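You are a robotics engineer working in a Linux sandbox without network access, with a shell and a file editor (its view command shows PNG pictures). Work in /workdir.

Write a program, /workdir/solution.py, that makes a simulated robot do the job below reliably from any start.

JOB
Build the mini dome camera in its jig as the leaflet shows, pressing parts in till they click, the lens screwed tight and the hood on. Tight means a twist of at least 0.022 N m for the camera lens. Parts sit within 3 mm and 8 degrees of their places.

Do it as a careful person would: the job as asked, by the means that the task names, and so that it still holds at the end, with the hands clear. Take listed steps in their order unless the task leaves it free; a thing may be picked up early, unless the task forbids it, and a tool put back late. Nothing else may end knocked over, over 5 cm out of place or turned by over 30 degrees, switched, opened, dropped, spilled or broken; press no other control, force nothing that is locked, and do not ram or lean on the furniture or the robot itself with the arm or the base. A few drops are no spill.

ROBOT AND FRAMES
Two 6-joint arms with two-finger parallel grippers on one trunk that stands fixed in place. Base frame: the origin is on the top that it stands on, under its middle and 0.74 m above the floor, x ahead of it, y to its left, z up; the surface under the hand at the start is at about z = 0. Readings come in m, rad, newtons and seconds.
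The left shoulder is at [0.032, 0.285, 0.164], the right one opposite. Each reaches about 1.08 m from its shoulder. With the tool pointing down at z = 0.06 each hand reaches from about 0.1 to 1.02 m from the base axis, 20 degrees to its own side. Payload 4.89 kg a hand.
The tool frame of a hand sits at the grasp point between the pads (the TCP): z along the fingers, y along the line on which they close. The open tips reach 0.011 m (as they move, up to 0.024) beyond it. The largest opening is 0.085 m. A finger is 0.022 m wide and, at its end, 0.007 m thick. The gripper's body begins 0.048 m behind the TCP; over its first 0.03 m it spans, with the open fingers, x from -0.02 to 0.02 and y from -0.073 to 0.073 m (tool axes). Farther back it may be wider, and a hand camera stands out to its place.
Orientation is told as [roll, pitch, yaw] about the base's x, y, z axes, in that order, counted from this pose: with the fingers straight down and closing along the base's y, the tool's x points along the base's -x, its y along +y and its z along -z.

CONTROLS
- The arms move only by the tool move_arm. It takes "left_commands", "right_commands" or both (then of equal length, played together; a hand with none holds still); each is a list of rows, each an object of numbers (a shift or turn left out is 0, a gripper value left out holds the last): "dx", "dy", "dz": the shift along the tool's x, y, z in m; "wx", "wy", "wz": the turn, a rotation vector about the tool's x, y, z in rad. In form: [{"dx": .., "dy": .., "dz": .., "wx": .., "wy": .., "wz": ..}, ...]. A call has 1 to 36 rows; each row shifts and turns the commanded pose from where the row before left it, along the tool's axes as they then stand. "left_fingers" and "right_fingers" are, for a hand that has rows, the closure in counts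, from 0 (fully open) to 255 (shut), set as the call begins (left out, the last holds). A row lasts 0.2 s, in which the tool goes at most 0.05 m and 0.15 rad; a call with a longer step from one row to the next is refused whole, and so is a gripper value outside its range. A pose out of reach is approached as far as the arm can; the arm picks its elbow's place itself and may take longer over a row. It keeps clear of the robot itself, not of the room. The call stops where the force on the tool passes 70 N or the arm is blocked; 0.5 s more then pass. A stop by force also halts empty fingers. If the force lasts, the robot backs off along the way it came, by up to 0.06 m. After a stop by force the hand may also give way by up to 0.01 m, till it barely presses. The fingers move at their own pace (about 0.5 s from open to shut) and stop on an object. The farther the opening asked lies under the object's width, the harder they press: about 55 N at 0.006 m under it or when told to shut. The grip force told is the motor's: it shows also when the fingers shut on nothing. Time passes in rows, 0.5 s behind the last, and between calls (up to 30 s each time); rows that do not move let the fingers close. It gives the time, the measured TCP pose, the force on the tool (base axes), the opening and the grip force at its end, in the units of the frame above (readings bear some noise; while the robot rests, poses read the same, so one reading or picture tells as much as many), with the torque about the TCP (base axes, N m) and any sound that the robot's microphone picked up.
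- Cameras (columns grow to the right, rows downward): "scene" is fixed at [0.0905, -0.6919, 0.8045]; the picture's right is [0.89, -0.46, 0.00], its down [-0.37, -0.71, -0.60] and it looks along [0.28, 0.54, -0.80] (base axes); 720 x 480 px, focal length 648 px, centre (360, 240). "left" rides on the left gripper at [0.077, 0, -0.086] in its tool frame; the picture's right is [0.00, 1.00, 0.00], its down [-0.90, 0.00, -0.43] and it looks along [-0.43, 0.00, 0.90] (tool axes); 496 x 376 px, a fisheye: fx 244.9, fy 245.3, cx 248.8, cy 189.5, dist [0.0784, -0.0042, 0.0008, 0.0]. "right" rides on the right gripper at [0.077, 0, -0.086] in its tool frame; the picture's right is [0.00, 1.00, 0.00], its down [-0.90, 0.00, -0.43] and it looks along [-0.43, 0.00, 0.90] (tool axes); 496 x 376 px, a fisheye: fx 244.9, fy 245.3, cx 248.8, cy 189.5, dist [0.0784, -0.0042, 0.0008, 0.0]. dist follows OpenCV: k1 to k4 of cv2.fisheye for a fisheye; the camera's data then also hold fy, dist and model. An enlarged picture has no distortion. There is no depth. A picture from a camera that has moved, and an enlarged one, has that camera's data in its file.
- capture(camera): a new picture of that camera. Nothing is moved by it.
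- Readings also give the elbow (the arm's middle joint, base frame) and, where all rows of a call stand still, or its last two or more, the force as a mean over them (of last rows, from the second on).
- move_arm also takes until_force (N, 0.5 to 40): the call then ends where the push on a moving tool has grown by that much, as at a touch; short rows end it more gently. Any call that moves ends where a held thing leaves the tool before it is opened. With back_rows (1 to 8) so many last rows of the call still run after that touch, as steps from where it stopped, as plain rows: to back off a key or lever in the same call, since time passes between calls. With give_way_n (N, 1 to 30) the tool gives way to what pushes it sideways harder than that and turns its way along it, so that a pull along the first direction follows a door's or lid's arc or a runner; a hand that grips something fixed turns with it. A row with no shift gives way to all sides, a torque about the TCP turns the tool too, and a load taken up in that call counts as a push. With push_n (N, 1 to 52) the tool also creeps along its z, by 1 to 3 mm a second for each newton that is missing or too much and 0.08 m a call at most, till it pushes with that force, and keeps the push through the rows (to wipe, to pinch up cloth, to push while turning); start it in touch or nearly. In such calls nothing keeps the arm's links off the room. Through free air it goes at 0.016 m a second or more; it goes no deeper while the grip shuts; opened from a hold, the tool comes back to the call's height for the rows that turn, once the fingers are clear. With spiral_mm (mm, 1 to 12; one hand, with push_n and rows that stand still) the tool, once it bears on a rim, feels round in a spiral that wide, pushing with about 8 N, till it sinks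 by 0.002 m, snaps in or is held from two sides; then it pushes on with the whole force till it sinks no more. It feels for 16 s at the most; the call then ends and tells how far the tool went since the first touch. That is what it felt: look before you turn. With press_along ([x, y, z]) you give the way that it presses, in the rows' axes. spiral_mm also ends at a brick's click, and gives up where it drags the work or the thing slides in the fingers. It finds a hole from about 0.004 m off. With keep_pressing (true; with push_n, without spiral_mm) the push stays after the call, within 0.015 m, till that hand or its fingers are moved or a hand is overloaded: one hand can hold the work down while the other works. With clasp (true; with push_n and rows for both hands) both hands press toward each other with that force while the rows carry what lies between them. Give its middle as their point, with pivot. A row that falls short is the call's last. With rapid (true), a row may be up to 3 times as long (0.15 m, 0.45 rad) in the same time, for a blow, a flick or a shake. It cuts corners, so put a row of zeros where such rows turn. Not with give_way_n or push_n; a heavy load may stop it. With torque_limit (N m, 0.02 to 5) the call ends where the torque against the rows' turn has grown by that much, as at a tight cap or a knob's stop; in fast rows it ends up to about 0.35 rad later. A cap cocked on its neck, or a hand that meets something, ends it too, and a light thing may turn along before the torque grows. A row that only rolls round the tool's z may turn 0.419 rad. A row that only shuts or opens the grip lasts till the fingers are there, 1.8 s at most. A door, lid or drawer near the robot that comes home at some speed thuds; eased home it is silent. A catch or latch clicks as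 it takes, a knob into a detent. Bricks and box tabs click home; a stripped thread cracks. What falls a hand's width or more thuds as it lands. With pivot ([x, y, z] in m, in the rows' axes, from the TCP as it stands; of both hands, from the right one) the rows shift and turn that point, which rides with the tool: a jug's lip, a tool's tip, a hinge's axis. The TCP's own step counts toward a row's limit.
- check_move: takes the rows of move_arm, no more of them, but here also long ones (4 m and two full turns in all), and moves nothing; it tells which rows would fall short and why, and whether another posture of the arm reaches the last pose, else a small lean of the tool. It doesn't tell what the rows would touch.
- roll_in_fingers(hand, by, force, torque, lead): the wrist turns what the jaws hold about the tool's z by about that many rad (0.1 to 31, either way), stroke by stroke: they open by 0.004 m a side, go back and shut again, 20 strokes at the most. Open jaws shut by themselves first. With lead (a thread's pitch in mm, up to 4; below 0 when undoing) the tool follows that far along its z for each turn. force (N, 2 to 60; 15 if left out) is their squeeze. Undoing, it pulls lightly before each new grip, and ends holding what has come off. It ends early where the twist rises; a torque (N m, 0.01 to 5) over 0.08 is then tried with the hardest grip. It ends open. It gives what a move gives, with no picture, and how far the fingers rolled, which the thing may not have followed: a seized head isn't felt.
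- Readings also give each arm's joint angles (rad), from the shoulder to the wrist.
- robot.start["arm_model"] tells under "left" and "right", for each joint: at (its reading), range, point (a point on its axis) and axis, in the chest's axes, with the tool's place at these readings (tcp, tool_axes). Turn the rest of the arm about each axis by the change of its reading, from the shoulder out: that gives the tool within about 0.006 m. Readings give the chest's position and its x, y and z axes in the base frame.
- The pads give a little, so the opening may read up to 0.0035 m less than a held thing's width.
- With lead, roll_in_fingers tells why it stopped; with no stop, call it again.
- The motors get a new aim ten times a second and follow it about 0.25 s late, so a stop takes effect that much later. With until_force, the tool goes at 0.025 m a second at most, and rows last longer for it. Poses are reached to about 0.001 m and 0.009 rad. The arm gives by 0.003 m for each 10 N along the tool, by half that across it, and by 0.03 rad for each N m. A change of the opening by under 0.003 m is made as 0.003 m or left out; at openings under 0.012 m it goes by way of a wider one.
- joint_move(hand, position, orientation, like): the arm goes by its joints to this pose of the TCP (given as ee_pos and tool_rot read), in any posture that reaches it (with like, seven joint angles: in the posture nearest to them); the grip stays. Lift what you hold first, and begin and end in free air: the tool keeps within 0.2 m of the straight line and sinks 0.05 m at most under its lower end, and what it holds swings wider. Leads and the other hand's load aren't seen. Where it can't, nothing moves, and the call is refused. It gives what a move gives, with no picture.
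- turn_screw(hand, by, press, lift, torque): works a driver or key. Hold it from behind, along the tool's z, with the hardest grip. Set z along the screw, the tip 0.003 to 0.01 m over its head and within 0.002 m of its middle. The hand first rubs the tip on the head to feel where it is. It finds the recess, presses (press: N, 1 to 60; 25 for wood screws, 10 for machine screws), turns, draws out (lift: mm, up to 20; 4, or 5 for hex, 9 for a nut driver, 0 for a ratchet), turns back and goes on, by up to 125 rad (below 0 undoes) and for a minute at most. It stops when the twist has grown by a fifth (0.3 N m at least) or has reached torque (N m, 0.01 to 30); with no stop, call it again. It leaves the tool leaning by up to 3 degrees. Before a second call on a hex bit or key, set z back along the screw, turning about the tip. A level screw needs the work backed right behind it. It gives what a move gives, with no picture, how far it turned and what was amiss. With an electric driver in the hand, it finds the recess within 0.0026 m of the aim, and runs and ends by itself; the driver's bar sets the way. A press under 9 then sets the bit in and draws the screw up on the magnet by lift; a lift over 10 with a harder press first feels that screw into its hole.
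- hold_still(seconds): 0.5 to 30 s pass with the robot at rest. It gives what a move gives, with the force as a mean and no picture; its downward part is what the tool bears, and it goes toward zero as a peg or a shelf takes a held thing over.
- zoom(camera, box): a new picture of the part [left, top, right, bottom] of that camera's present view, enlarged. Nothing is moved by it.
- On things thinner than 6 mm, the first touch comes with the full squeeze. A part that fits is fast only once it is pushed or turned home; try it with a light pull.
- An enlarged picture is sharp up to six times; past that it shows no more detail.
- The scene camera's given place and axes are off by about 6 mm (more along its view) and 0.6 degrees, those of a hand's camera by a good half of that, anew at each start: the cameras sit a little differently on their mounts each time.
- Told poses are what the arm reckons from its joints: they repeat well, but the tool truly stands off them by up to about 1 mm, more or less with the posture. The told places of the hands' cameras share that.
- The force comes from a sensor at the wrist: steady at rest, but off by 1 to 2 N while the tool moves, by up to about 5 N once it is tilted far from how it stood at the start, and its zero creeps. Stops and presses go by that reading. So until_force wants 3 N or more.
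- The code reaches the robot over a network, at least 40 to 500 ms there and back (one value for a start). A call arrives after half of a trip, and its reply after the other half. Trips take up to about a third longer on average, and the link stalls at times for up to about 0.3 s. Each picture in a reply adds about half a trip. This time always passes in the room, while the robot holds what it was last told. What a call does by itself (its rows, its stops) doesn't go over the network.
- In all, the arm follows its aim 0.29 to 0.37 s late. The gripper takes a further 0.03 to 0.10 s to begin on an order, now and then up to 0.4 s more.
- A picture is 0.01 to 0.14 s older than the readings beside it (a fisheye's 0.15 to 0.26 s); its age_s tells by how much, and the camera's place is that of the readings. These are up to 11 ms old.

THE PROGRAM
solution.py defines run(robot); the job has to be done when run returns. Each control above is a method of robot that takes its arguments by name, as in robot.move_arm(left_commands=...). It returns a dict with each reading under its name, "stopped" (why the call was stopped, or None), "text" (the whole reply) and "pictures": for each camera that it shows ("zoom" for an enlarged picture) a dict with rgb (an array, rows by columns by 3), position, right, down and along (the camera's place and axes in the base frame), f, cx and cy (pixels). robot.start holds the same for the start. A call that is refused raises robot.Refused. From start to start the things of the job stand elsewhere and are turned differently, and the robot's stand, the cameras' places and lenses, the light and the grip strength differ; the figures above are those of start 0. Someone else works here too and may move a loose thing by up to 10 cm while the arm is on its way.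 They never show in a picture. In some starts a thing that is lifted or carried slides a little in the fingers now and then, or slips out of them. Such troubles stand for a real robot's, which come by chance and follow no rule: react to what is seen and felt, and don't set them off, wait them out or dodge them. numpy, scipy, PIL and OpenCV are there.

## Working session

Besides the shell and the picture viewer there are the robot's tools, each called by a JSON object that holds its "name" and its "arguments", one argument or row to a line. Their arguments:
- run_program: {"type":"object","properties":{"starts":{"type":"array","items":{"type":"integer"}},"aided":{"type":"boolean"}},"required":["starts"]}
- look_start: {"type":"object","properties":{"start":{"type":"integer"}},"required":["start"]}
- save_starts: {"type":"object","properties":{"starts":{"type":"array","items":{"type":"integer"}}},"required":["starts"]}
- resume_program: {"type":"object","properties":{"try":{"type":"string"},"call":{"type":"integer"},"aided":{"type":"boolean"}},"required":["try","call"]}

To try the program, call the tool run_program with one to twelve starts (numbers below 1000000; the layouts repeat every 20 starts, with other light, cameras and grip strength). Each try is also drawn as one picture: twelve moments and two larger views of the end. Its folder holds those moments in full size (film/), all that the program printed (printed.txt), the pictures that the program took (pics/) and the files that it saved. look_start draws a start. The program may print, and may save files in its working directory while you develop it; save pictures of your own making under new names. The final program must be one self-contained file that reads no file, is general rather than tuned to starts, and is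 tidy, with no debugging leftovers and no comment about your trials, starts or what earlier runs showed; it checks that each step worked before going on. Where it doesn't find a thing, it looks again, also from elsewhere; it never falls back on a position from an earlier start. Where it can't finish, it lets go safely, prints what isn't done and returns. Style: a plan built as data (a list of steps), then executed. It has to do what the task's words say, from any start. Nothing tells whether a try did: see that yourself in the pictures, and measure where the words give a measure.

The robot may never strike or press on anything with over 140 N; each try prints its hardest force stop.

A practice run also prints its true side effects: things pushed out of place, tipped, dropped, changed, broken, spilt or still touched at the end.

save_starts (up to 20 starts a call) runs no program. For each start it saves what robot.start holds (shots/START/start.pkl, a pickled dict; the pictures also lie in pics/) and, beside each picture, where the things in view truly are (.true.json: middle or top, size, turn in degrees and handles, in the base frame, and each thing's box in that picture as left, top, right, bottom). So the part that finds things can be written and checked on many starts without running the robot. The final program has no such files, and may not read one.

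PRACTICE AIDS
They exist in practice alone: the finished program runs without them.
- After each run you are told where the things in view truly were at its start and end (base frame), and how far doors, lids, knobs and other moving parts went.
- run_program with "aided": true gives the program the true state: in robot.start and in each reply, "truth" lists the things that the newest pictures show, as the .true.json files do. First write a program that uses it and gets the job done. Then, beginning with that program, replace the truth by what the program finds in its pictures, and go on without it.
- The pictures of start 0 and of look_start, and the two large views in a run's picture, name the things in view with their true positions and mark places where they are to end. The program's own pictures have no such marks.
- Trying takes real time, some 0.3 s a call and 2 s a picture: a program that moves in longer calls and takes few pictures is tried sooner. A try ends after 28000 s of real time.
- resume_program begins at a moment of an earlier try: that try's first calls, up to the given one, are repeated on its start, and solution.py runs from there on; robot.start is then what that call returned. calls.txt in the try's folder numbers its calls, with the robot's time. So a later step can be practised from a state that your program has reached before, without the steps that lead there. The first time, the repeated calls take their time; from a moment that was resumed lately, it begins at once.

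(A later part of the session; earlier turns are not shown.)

View /tmp/o1.png

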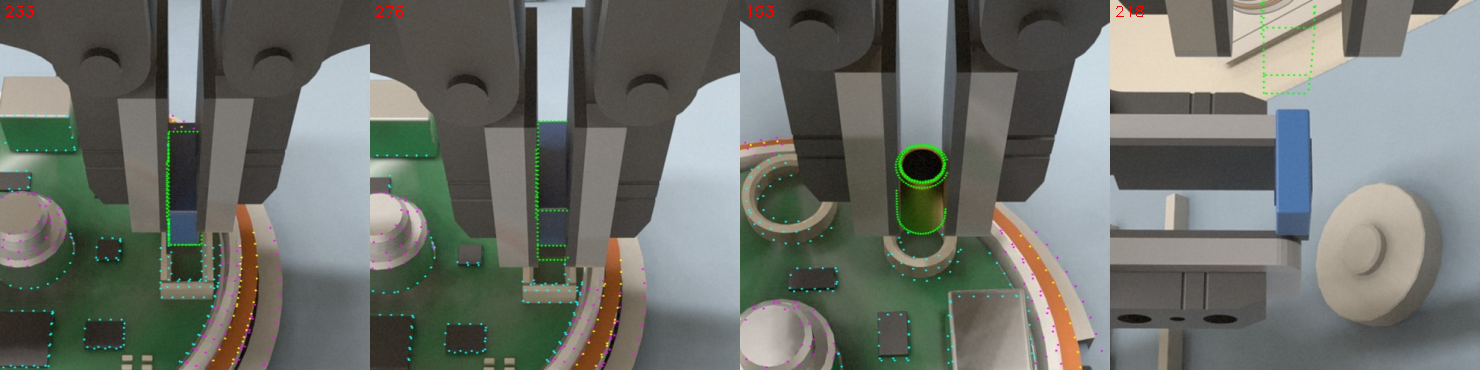

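```bash
cd /workdir; ls dev; wc -l dev/*.py
```

```text
a_geometry.py
b_kit.py
build.py
c_view.py
d_arms.py
data.py
e_bench.py
exp.py
exp_lib.py
f_grips.py
fit9.pkl
fit_all.py
fit_base.py
fitdims.py
g_job.py
h_assembly.py
lg.py
lib0.py
meas.py
meas2.py
mounts006.pkl
mounts008.pkl
names.py
ov.py
poses008.pkl
r.py
resume.txt
tail_collect.py
tail_dev.py
tail_reach.py
test_cal.py
test_plan.py
test_survey.py
tools.py
   197 dev/a_geometry.py
   148 dev/b_kit.py
     4 dev/build.py
   270 dev/c_view.py
   188 dev/d_arms.py
    12 dev/data.py
   200 dev/e_bench.py
    18 dev/exp.py
    30 dev/exp_lib.py
   215 dev/f_grips.py
   114 dev/fit_all.py
    23 dev/fit_base.py
    47 dev/fitdims.py
   287 dev/g_job.py
   195 dev/h_assembly.py
     9 dev/lg.py
    46 dev/lib0.py
    29 dev/meas.py
    11 dev/meas2.py
    12 dev/names.py
    10 dev/ov.py
    23 dev/r.py
    42 dev/tail_collect.py
   115 dev/tail_dev.py
    22 dev/tail_reach.py
    15 dev/test_cal.py
    36 dev/test_plan.py
    32 dev/test_survey.py
    29 dev/tools.py
  2379 total
```

```bash
cd /workdir/dev; cat a_geometry.py b_kit.py
```

```text
"""Builds the mini dome camera in its jig, as its leaflet shows."""
from copy import copy
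from dataclasses import dataclass
from functools import cache, cached_property
from itertools import cycle, product

import cv2
import numpy as np
from numpy.lib.stride_tricks import sliding_window_view
from scipy.optimize import least_squares
from scipy.spatial import ConvexHull, cKDTree
from scipy.spatial.transform import Rotation

MM = 0.001
X, Y, Z = np.eye(3)


# ---------------------------------------------------------------- poses (4 x 4 matrices)

def turn(vector):
    return Rotation.from_rotvec(vector).as_matrix()


def pose(position=(0, 0, 0), rotation=np.eye(3)):
    result = np.eye(4)
    result[:3, :3], result[:3, 3] = rotation, position
    return result


def spin(angle, axis=Z):
    return pose(rotation=turn(angle * np.asarray(axis)))


def inverse(a):
    return pose(-a[:3, :3].T @ a[:3, 3], a[:3, :3].T)


def apply(a, points):
    return np.asarray(points) @ a[:3, :3].T + a[:3, 3]


def unit(v):
    return v / (np.linalg.norm(v, axis=-1, keepdims=True) + 1e-12)


def turn_between(a, b):
    """The rotation vector, in base axes, that turns pose a into pose b."""
    return Rotation.from_matrix(b[:3, :3] @ a[:3, :3].T).as_rotvec()


def distance(a, b):
    return float(np.linalg.norm(a[:3, 3] - b[:3, 3]))


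def angle_between(u, v):
    return float(np.arccos(np.clip(unit(u) @ unit(v), -1, 1)))


def shortest_turn(u, v):
    """The rotation matrix that takes direction u to direction v the shortest way."""
    axis = np.cross(u, v)
    if np.linalg.norm(axis) < 1e-9:
        axis = np.cross(u, X if abs(u[0]) < 0.9 else Y)
    return turn(unit(axis) * angle_between(u, v))


def nudged(a, step):
    """Pose a, shifted by step[:3] and turned about its own origin by step[3:], in base axes."""
    return pose(a[:3, 3] + step[:3], turn(step[3:]) @ a[:3, :3])


def shifted(a, offset):
    return pose(a[:3, 3] + offset, a[:3, :3])


# ---------------------------------------------------------------- shapes (drawn in mm)

def circle(radius, z, at=(0, 0), count=48):
    angles = np.arange(count) * 2 * np.pi / count
    return np.stack([at[0] + radius * np.cos(angles), at[1] + radius * np.sin(angles), np.full(count, z)], 1)


def rectangle(length, width, z, at=(0, 0)):
    corners = np.array([[1, 1], [-1, 1], [-1, -1], [1, -1]]) * [length / 2, width / 2] + at
    return np.c_[corners, np.full(4, z)]


def loft(loops, paint, place=np.eye(4)):
    """A solid skinned over loops that run up its outside; paint names one colour, or one a band."""
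    paints = [paint] * len(loops) if isinstance(paint, str) else paint
    return apply(place, np.array(loops, float)) * MM, paints


def lathe(profile, paint, at=(0, 0), count=48, place=np.eye(4)):
    return loft([circle(r, z, at, count) for r, z in profile], paint, place)


def block(length, width, low, high, paint, at=(0, 0), place=np.eye(4)):
    sizes = [(0, 0, low), (length, width, low), (length, width, high), (0, 0, high)]
    return loft([rectangle(*size, at) for size in sizes], paint, place)


def rod(radius, low, high, paint, at=(0, 0), count=24, place=np.eye(4)):
    return lathe([(0, low), (radius, low), (radius, high), (0, high)], paint, at, count, place)


def tube(outer, inner, low, high, paint, at=(0, 0), count=48):
    return lathe([(inner, low), (outer, low), (outer, high), (inner, high)], paint, at, count)


def frame(outer, inner, low, high, paint, at=(0, 0)):
    sizes = [(*inner, low), (*outer, low), (*outer, high), (*inner, high)]
    return loft([rectangle(*size, at) for size in sizes], paint)


class Shape:
    """Solids as four-sided faces, with the edges between them and a cloud of surface points."""

    def __init__(self, *solids):
        quads, paints, edges, sides = [], [], [], []
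        for loops, paint in solids:
            onward = np.roll(loops, -1, 1)
            above = np.roll(loops, -1, 0)
            number = len(paints) + np.arange(loops.size // 3).reshape(loops.shape[:2])
            quads.append(np.stack([loops, onward, np.roll(onward, -1, 0), above], 2).reshape(-1, 4, 3))
            paints += list(np.repeat(paint, loops.shape[1]))
            for end, axis in ((onward, 0), (above, 1)):
                edges.append(np.stack([loops, end], 2).reshape(-1, 2, 3))
                sides.append(np.stack([number, np.roll(number, 1, axis)], 2).reshape(-1, 2))
        quads, paints, edges, sides = np.vstack(quads), np.array(paints), np.vstack(edges), np.vstack(sides)
        normals = np.cross(quads[:, 2] - quads[:, 0], quads[:, 3] - quads[:, 1])
        areas = np.linalg.norm(normals, axis=1) / 2
        real = areas > 1e-11
        keep = real[sides].all(1) & (np.linalg.norm(edges[:, 1] - edges[:, 0], axis=1) > 1e-6)
        self.edges, self.sides = edges[keep], (np.cumsum(real) - 1)[sides[keep]]
        self.quads, self.paints, self.areas, self.normals = quads[real], paints[real], areas[real], unit(normals[real])
        one, other = self.sides.T
        self.crease = ((self.normals[one] * self.normals[other]).sum(1) < 0.8) | (self.paints[one] != self.paints[other])
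        corners = self.quads.reshape(-1, 3)
        self.middle = (corners.min(0) + corners.max(0)) / 2
        self.radius = np.linalg.norm(corners - self.middle, axis=1).max()
        self.corners = np.unique(corners.round(5), axis=0)

    def scatter(self, count):
        """Evenly strewn surface points, and the face that each lies on."""
        order = np.arange(count) + 0.5
        faces = np.searchsorted(np.cumsum(self.areas), order / count * self.areas.sum())
        u, v = (order * 0.7548777 % 1)[:, None], (order * 0.5698403 % 1)[:, None]
        a, b, c, d = self.quads[faces].transpose(1, 0, 2)
        return (a + u * (b - a)) * (1 - v) + (d + u * (c - d)) * v, faces

    def cloud(self, spacing=1.5 * MM):
        points = np.vstack([self.corners, self.scatter(int(2 * self.areas.sum() / spacing ** 2))[0]])
        return points[np.unique(np.round(points / spacing), axis=0, return_index=True)[1]]

    def faces_toward(self, place, eye):
        local = apply(inverse(place), eye)
        return ((local - self.quads[:, 0]) * self.normals).sum(1) > 0


def in_sight(points, eye, bodies):
    """Which of the points the eye sees past the bodies, given as (shape, pose) pairs."""
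    seen = np.ones(len(points), bool)
    rays = unit(points - eye).astype(np.float32)
    ranges = np.linalg.norm(points - eye, axis=1)
    for shape, place in bodies:
        middle = apply(place, shape.middle) - eye
        near = np.flatnonzero(seen & (np.linalg.norm(np.cross(rays, middle), axis=1) < shape.radius))
        if not len(near):
            continue
        front = shape.faces_toward(place, eye)
        quads = apply(place, shape.quads[front]) - eye
        normals = shape.normals[front] @ place[:3, :3].T
        walls = unit(np.cross(quads, np.roll(quads, -1, 1))).astype(np.float32)
        within = rays[near] @ walls[:, 0].T <= 1e-6
        for side in (1, 2, 3):
            within &= rays[near] @ walls[:, side].T <= 1e-6
        ray, face = np.nonzero(within)
        ray = near[ray]
        slope = np.minimum((rays[ray] * normals[face]).sum(1), -1e-6)
        depth = (quads[face, 0] * normals[face]).sum(1) / slope
        seen[ray[(ranges[ray] - depth) * -slope > 0.12 * MM]] = False
    return seen


def outline(shape, place, eye, spacing):
    """Points, in the shape's frame, along its creases and its silhouette, with their directions."""
    front = shape.faces_toward(place, eye)[shape.sides]
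    edges = shape.edges[(front[:, 0] != front[:, 1]) | (shape.crease & front.any(1))]
    spans = edges[:, 1] - edges[:, 0]
    sight = unit(apply(inverse(place), eye) - edges[:, 0])
    lengths = np.linalg.norm(np.cross(spans, sight), axis=1)
    ends = np.cumsum(lengths)
    marks = np.arange(spacing / 2, ends[-1], spacing)
    which = np.searchsorted(ends, marks)
    share = (ends[which] - marks) / lengths[which]
    return edges[which, 1] - share[:, None] * spans[which], unit(spans[which])


# ---------------------------------------------------------------- the kit (mm; each part stands on z = 0 as it is fitted)

def can(radius, height, paint):
    profile = [(0, 0), (radius - 0.7, 0), (radius, 0.7), (radius, height - 0.5), (radius - 0.5, height), (0, height)]
    return lathe(profile, paint, count=24)


def tab_and_gland():
    return block(7.3, 11.7, 14, 17.7, "white", (-40, 0)), rod(3.8, 45, 63.6, "dark", place=pose(5 * Z, turn(np.pi / 2 * Y)))


def draw_base():
    dish = [(0, 0), (49.9, 0), (49.9, 9.9), (45.8, 9.9), (45.8, 16.5), (45, 18), (43.2, 18), (42, 14.3), (0, 14.3)]
    post = [(0, 14), (9, 14), (9, 25.1), (8, 26.1), (6, 26.1), (6, 30.1), (4.9, 31), (0, 31)]
    return Shape(tube(55.9, 50.5, 0, 6.1, "cream"), lathe(dish, "white"), lathe(post, "metal", count=24), *tab_and_gland())


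def draw_circuit_board():
    angles = np.radians(np.r_[np.linspace(-168.5, 168.5, 46), 176, -176])
    round_about = np.c_[np.cos(angles), np.sin(angles)]
    rim = np.vstack([41.5 * round_about[:-2], [(-35.2, 6.8), (-35.2, -6.8)]])
    hole = 9.4 * round_about
    plate = [np.c_[loop, np.full(48, z)] for loop, z in ((hole, 0), (rim, 0), (rim, 1.9), (hole, 1.9))]
    slot = [(18.8, 6.6, 1.9), (23, 11, 1.9), (23, 11, 6.9), (20.4, 7.7, 6.9), (18.8, 6.6, 6.1)]
    chips = [(-21, 0, 12, 12), (-19, 18, 10, 6), (4, 17, 8, 4), (18, 6, 5, 8), (18, -18, 8, 10), (0, -17, 5, 5),
             (-20, -17, 6, 8)]
    return Shape(loft(plate, "green"), loft([rectangle(*size, (0, -34)) for size in slot], "cream"),
                 tube(8.5, 6.4, 1.9, 5.9, "cream", (0, 32.9), 24), tube(6.5, 4.4, 1.9, 5.9, "cream", (23.3, 23.3), 24),
                 block(12, 15.8, 1.9, 13.9, "metal", (33.1, 0)),
                 *(block(length, width, 1.9, 2.8, "dark", (x, y)) for x, y, length, width in chips))


def draw_power_module():
    return Shape(block(18, 5.8, 0, 6.3, "dark"), block(19.8, 5.8, 6.3, 17.1, "blue"), block(10.2, 6.4, 8.1, 15.1, "dark"))


def draw_pan_ring():
    solids = [tube(27.1, 6.3, 0, 6, "dark", count=24)]
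    for y in (-21.5, 21.5):
        solids.append(block(13.9, 3, 6, 22.2, "dark", (0, y)))
        for side in (-1, 1):
            levels = [(0, 22.2, 5.15), (3.6, 22.2, 5.15), (3.6, 29.3, 5.15), (2.1, 30.9, 5.9), (0, 30.9, 5.9)]
            solids.append(loft([rectangle(size, 3 * (size > 0), z, (side * x, y)) for size, z, x in levels], "dark"))
    return Shape(*solids)


def draw_eyeball():
    ball = [circle(18.9 * np.cos(a), 19.9 + 18.9 * np.sin(a)) for a in np.linspace(-1.134, 0.491, 9)]
    square = 9 * circle(1, 0) / np.abs(circle(1, 0)).max(1, keepdims=True)
    loops = [circle(0, 0), circle(8, 0), *ball, square + 28.8 * Z, square + 21.8 * Z, circle(0, 21.8)]
    return Shape(loft(loops, "dark"), *(rod(3, 17, 23.3, "metal", count=16, place=pose(19.85 * Z, turn(angle * X)))
                                        for angle in (-np.pi / 2, np.pi / 2)))


def draw_lamp():
    bead = [(0, 4), *((1.75 * np.cos(a), 4.8 + 1.75 * np.sin(a)) for a in np.linspace(-0.47, np.pi / 2, 5))]
    diodes = [lathe(bead, "red", at[:2], 12) for at in circle(12.65, 0, count=12)]
    return Shape(tube(16, 7.95, 0, 4, "red"), *diodes)


def draw_lens():
    profile = [(0, 0), (4.4, 0), (5.3, 0.8), (5.3, 6.1), (8.5, 6.1), (8.5, 15.6), (4.5, 15.6), (0, 15.6)]
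    return Shape(lathe(profile, ["dark"] * 6 + ["glass"] * 2, count=24))


def draw_hood():
    shoulder = [(38.4 + 11.5 * np.cos(a), 20.6 + 11.5 * np.sin(a)) for a in np.linspace(0, 1.1, 4)]
    bubble = [(29.5 * np.cos(a), 47.9 + 29.5 * np.sin(a)) for a in np.linspace(0, np.pi / 2, 7)]
    profile = [(46.5, 0), (49.9, 0), *shoulder, (30.6, 38), (29.5, 37.7), *bubble, (0, 40), (28, 36), (46.5, 22)]
    return Shape(lathe(profile, ["white"] * 6 + ["dark"] + ["glass"] * 9 + ["white"] * 2))


def draw_stands():
    """What is fixed to the kit board, in the frame of the base."""
    holders = [(10, 6.8, 15, 175), (8, 4.7, 15, 235), (8.5, 5.5, 170, -145), (16, 12.4, 10, -210)]
    return Shape(rod(23.8, 0, 10, "cream", (125, 150)), rod(8.2, 10, 12.8, "cream", (125, 150)),
                 rod(11.5, 0, 10, "cream", (105, -180)), frame((26, 13.6), (19.5, 7.6), 0, 4, "cream", (15, 115)),
                 *(block(108, 6, 0, 8, "cream", (125, y)) for y in (260, 310)),
                 *(tube(outer, inner, 0, 4, "cream", (x, y), 24) for outer, inner, x, y in holders))


@dataclass(frozen=True)
class Pinch:
    """Where the pads can meet a part (mm): between which faces, and how far the tips go past the middle."""
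    middle: tuple
    closing: tuple
    width: float
    depth: float


class Part:
    """A part of the kit; symmetry counts the turns about z that leave it the same (0: it is round)."""

    def __init__(self, name, shape, paint, symmetry, seat, pinches=(), either_way_up=False):
        self.name, self.shape, self.paint, self.symmetry, self.pinches = name, shape, paint, symmetry, pinches
        self.seat = pose(MM * np.array(seat))
        self.cloud = shape.cloud()
        self.attitudes = [down for down in self.ways_to_rest() if not either_way_up or down[2] < 0.9]

    def spins(self, steps=24):
        count = self.symmetry or steps
        return [spin(2 * np.pi * number / count) for number in range(count)]

    def ways_to_rest(self):
        """The directions, in the part's frame, that can point down as it rests; upright comes first."""
        faces = ConvexHull(self.shape.corners).equations
        weight = self.shape.scatter(500)[0].mean(0)
        feet = weight - faces[:, :3] * (faces @ np.r_[weight, 1])[:, None]
        steady = faces[(np.c_[feet, np.ones(len(feet))] @ faces.T).max(1) < 0.1 * MM]
        heights, found = -steady @ np.r_[weight, 1], [-Z]
        for down in steady[np.argsort(heights), :3][np.sort(heights) < 3.6 * heights.min()]:
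            if max((turned[:3, :3] @ down @ np.transpose(found)).max() for turned in self.spins()) < np.cos(0.4):
                found.append(down if self.symmetry else np.array([np.hypot(*down[:2]), 0, down[2]]))
        return found


BASE = Part("base", draw_base(), "pale", 1, (0, 0, 0))
RING = Part("sealing ring", Shape(tube(49.85, 46.4, 0, 2.9, "orange")), "orange", 0, (0, 0, 9.9),
            [Pinch((0, 47.5, 1.45), Y, 4.8, 2)], either_way_up=True)
CIRCUIT_BOARD = Part("circuit board", draw_circuit_board(), "green", 1, (0, 0, 14.3),
                     [Pinch((33.1, 0, 10), X, 12, 4.5), Pinch((33.1, 0, 10), Y, 15.8, 3.5)])
MICROPHONE = Part("microphone", Shape(can(3.9, 14, "gold"), rod(3.3, 14, 14.15, "dark", count=12)), "gold", 0, (23.3, 23.3, 16.2),
                  [Pinch((0, 0, 11), Y, 7.9, 3.2), Pinch((0, 0, 3), Y, 7.9, 3.2), Pinch((0, 0, 7.1), Z, 14.2, 3.2)])
SPEAKER = Part("speaker", Shape(can(5.9, 13.2, "dark")), "dark", 0, (0, 32.9, 16.2),
               [Pinch((0, 0, 10.2), Y, 11.9, 3.5), Pinch((0, 0, 2.5), Y, 11.9, 3.2), Pinch((0, 0, 6.6), Z, 13.2, 4.5)],
               either_way_up=True)
POWER_MODULE = Part("power module", draw_power_module(), "blue", 2, (0, -34, 16.2),
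                    [Pinch((0, 0, 12.5), Y, 6.4, 4), Pinch((0, 0, 2), X, 18, 2.2), Pinch((0, 0, 3), Y, 6.4, 3),
                     Pinch((0, 0, 8.55), Z, 17.1, 2.2), Pinch((0, 0, 12), X, 19.8, 2.2)])
PAN_RING = Part("pan ring", draw_pan_ring(), "dark", 2, (0, 0, 26.1),
                [Pinch((0, 0, 18), Y, 46, 8), Pinch((0, 0, 3), X, 54.2, 2.2)])
EYEBALL = Part("eyeball", draw_eyeball(), "dark", 2, (0, 0, 32), [Pinch((0, 0, 19.9), X, 37.8, 7), Pinch((0, 0, 19.9), Y, 46.6, 5)])
SENSOR = Part("image sensor", Shape(block(17, 17, 0, 5.5, "dark"), tube(7.5, 5.85, 5.5, 16.9, "dark", count=24)),
              "dark", 4, (0, 0, 54.8), [Pinch((0, 0, 13.5), Y, 15, 4), Pinch((0, 0, 2.7), Y, 17, 2.2)])
LAMP = Part("lamp ring", draw_lamp(), "red", 12, (0, 0, 60.8), [Pinch((0, 0, 2.2), Y, 32, 1.5)])
LENS = Part("lens", draw_lens(), "dark", 0, (0, 0, 66.8), [Pinch((0, 0, 12), Y, 17, 4), Pinch((0, 0, 2.8), Y, 10.6, 2.6)])
LINER = Part("liner", Shape(tube(26.8, 24.8, 0, 26.8, "dark")), "dark", 0, (0, 0, 32.1),
             [Pinch((0, 0, 20), Y, 53.6, 8), Pinch((0, 0, 5), Y, 53.6, 4)], either_way_up=True)
HOOD = Part("hood", draw_hood(), "pale", 0, (0, 0, 12.8), [Pinch((0, 0, 47.5), Y, 59, 6.5)])
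LOOK_ALIKES = ([CIRCUIT_BOARD], [RING], [HOOD], [LAMP], [MICROPHONE], [POWER_MODULE], [LINER, PAN_RING, EYEBALL],
               [SENSOR, LENS, SPEAKER])
BASE_MARKS = Shape(*tab_and_gland())
KIT_BOARD = Shape(block(300, 720, -8, 0, "board", (60, 0)))
STANDS = draw_stands()
LEAFLET = Shape(block(305, 420, -0.5, 0, "white", (152.5, 0), pose(3.8 * Z, turn(-np.pi / 3 * Y))))
BOARD_TOP = 8 * MM
```

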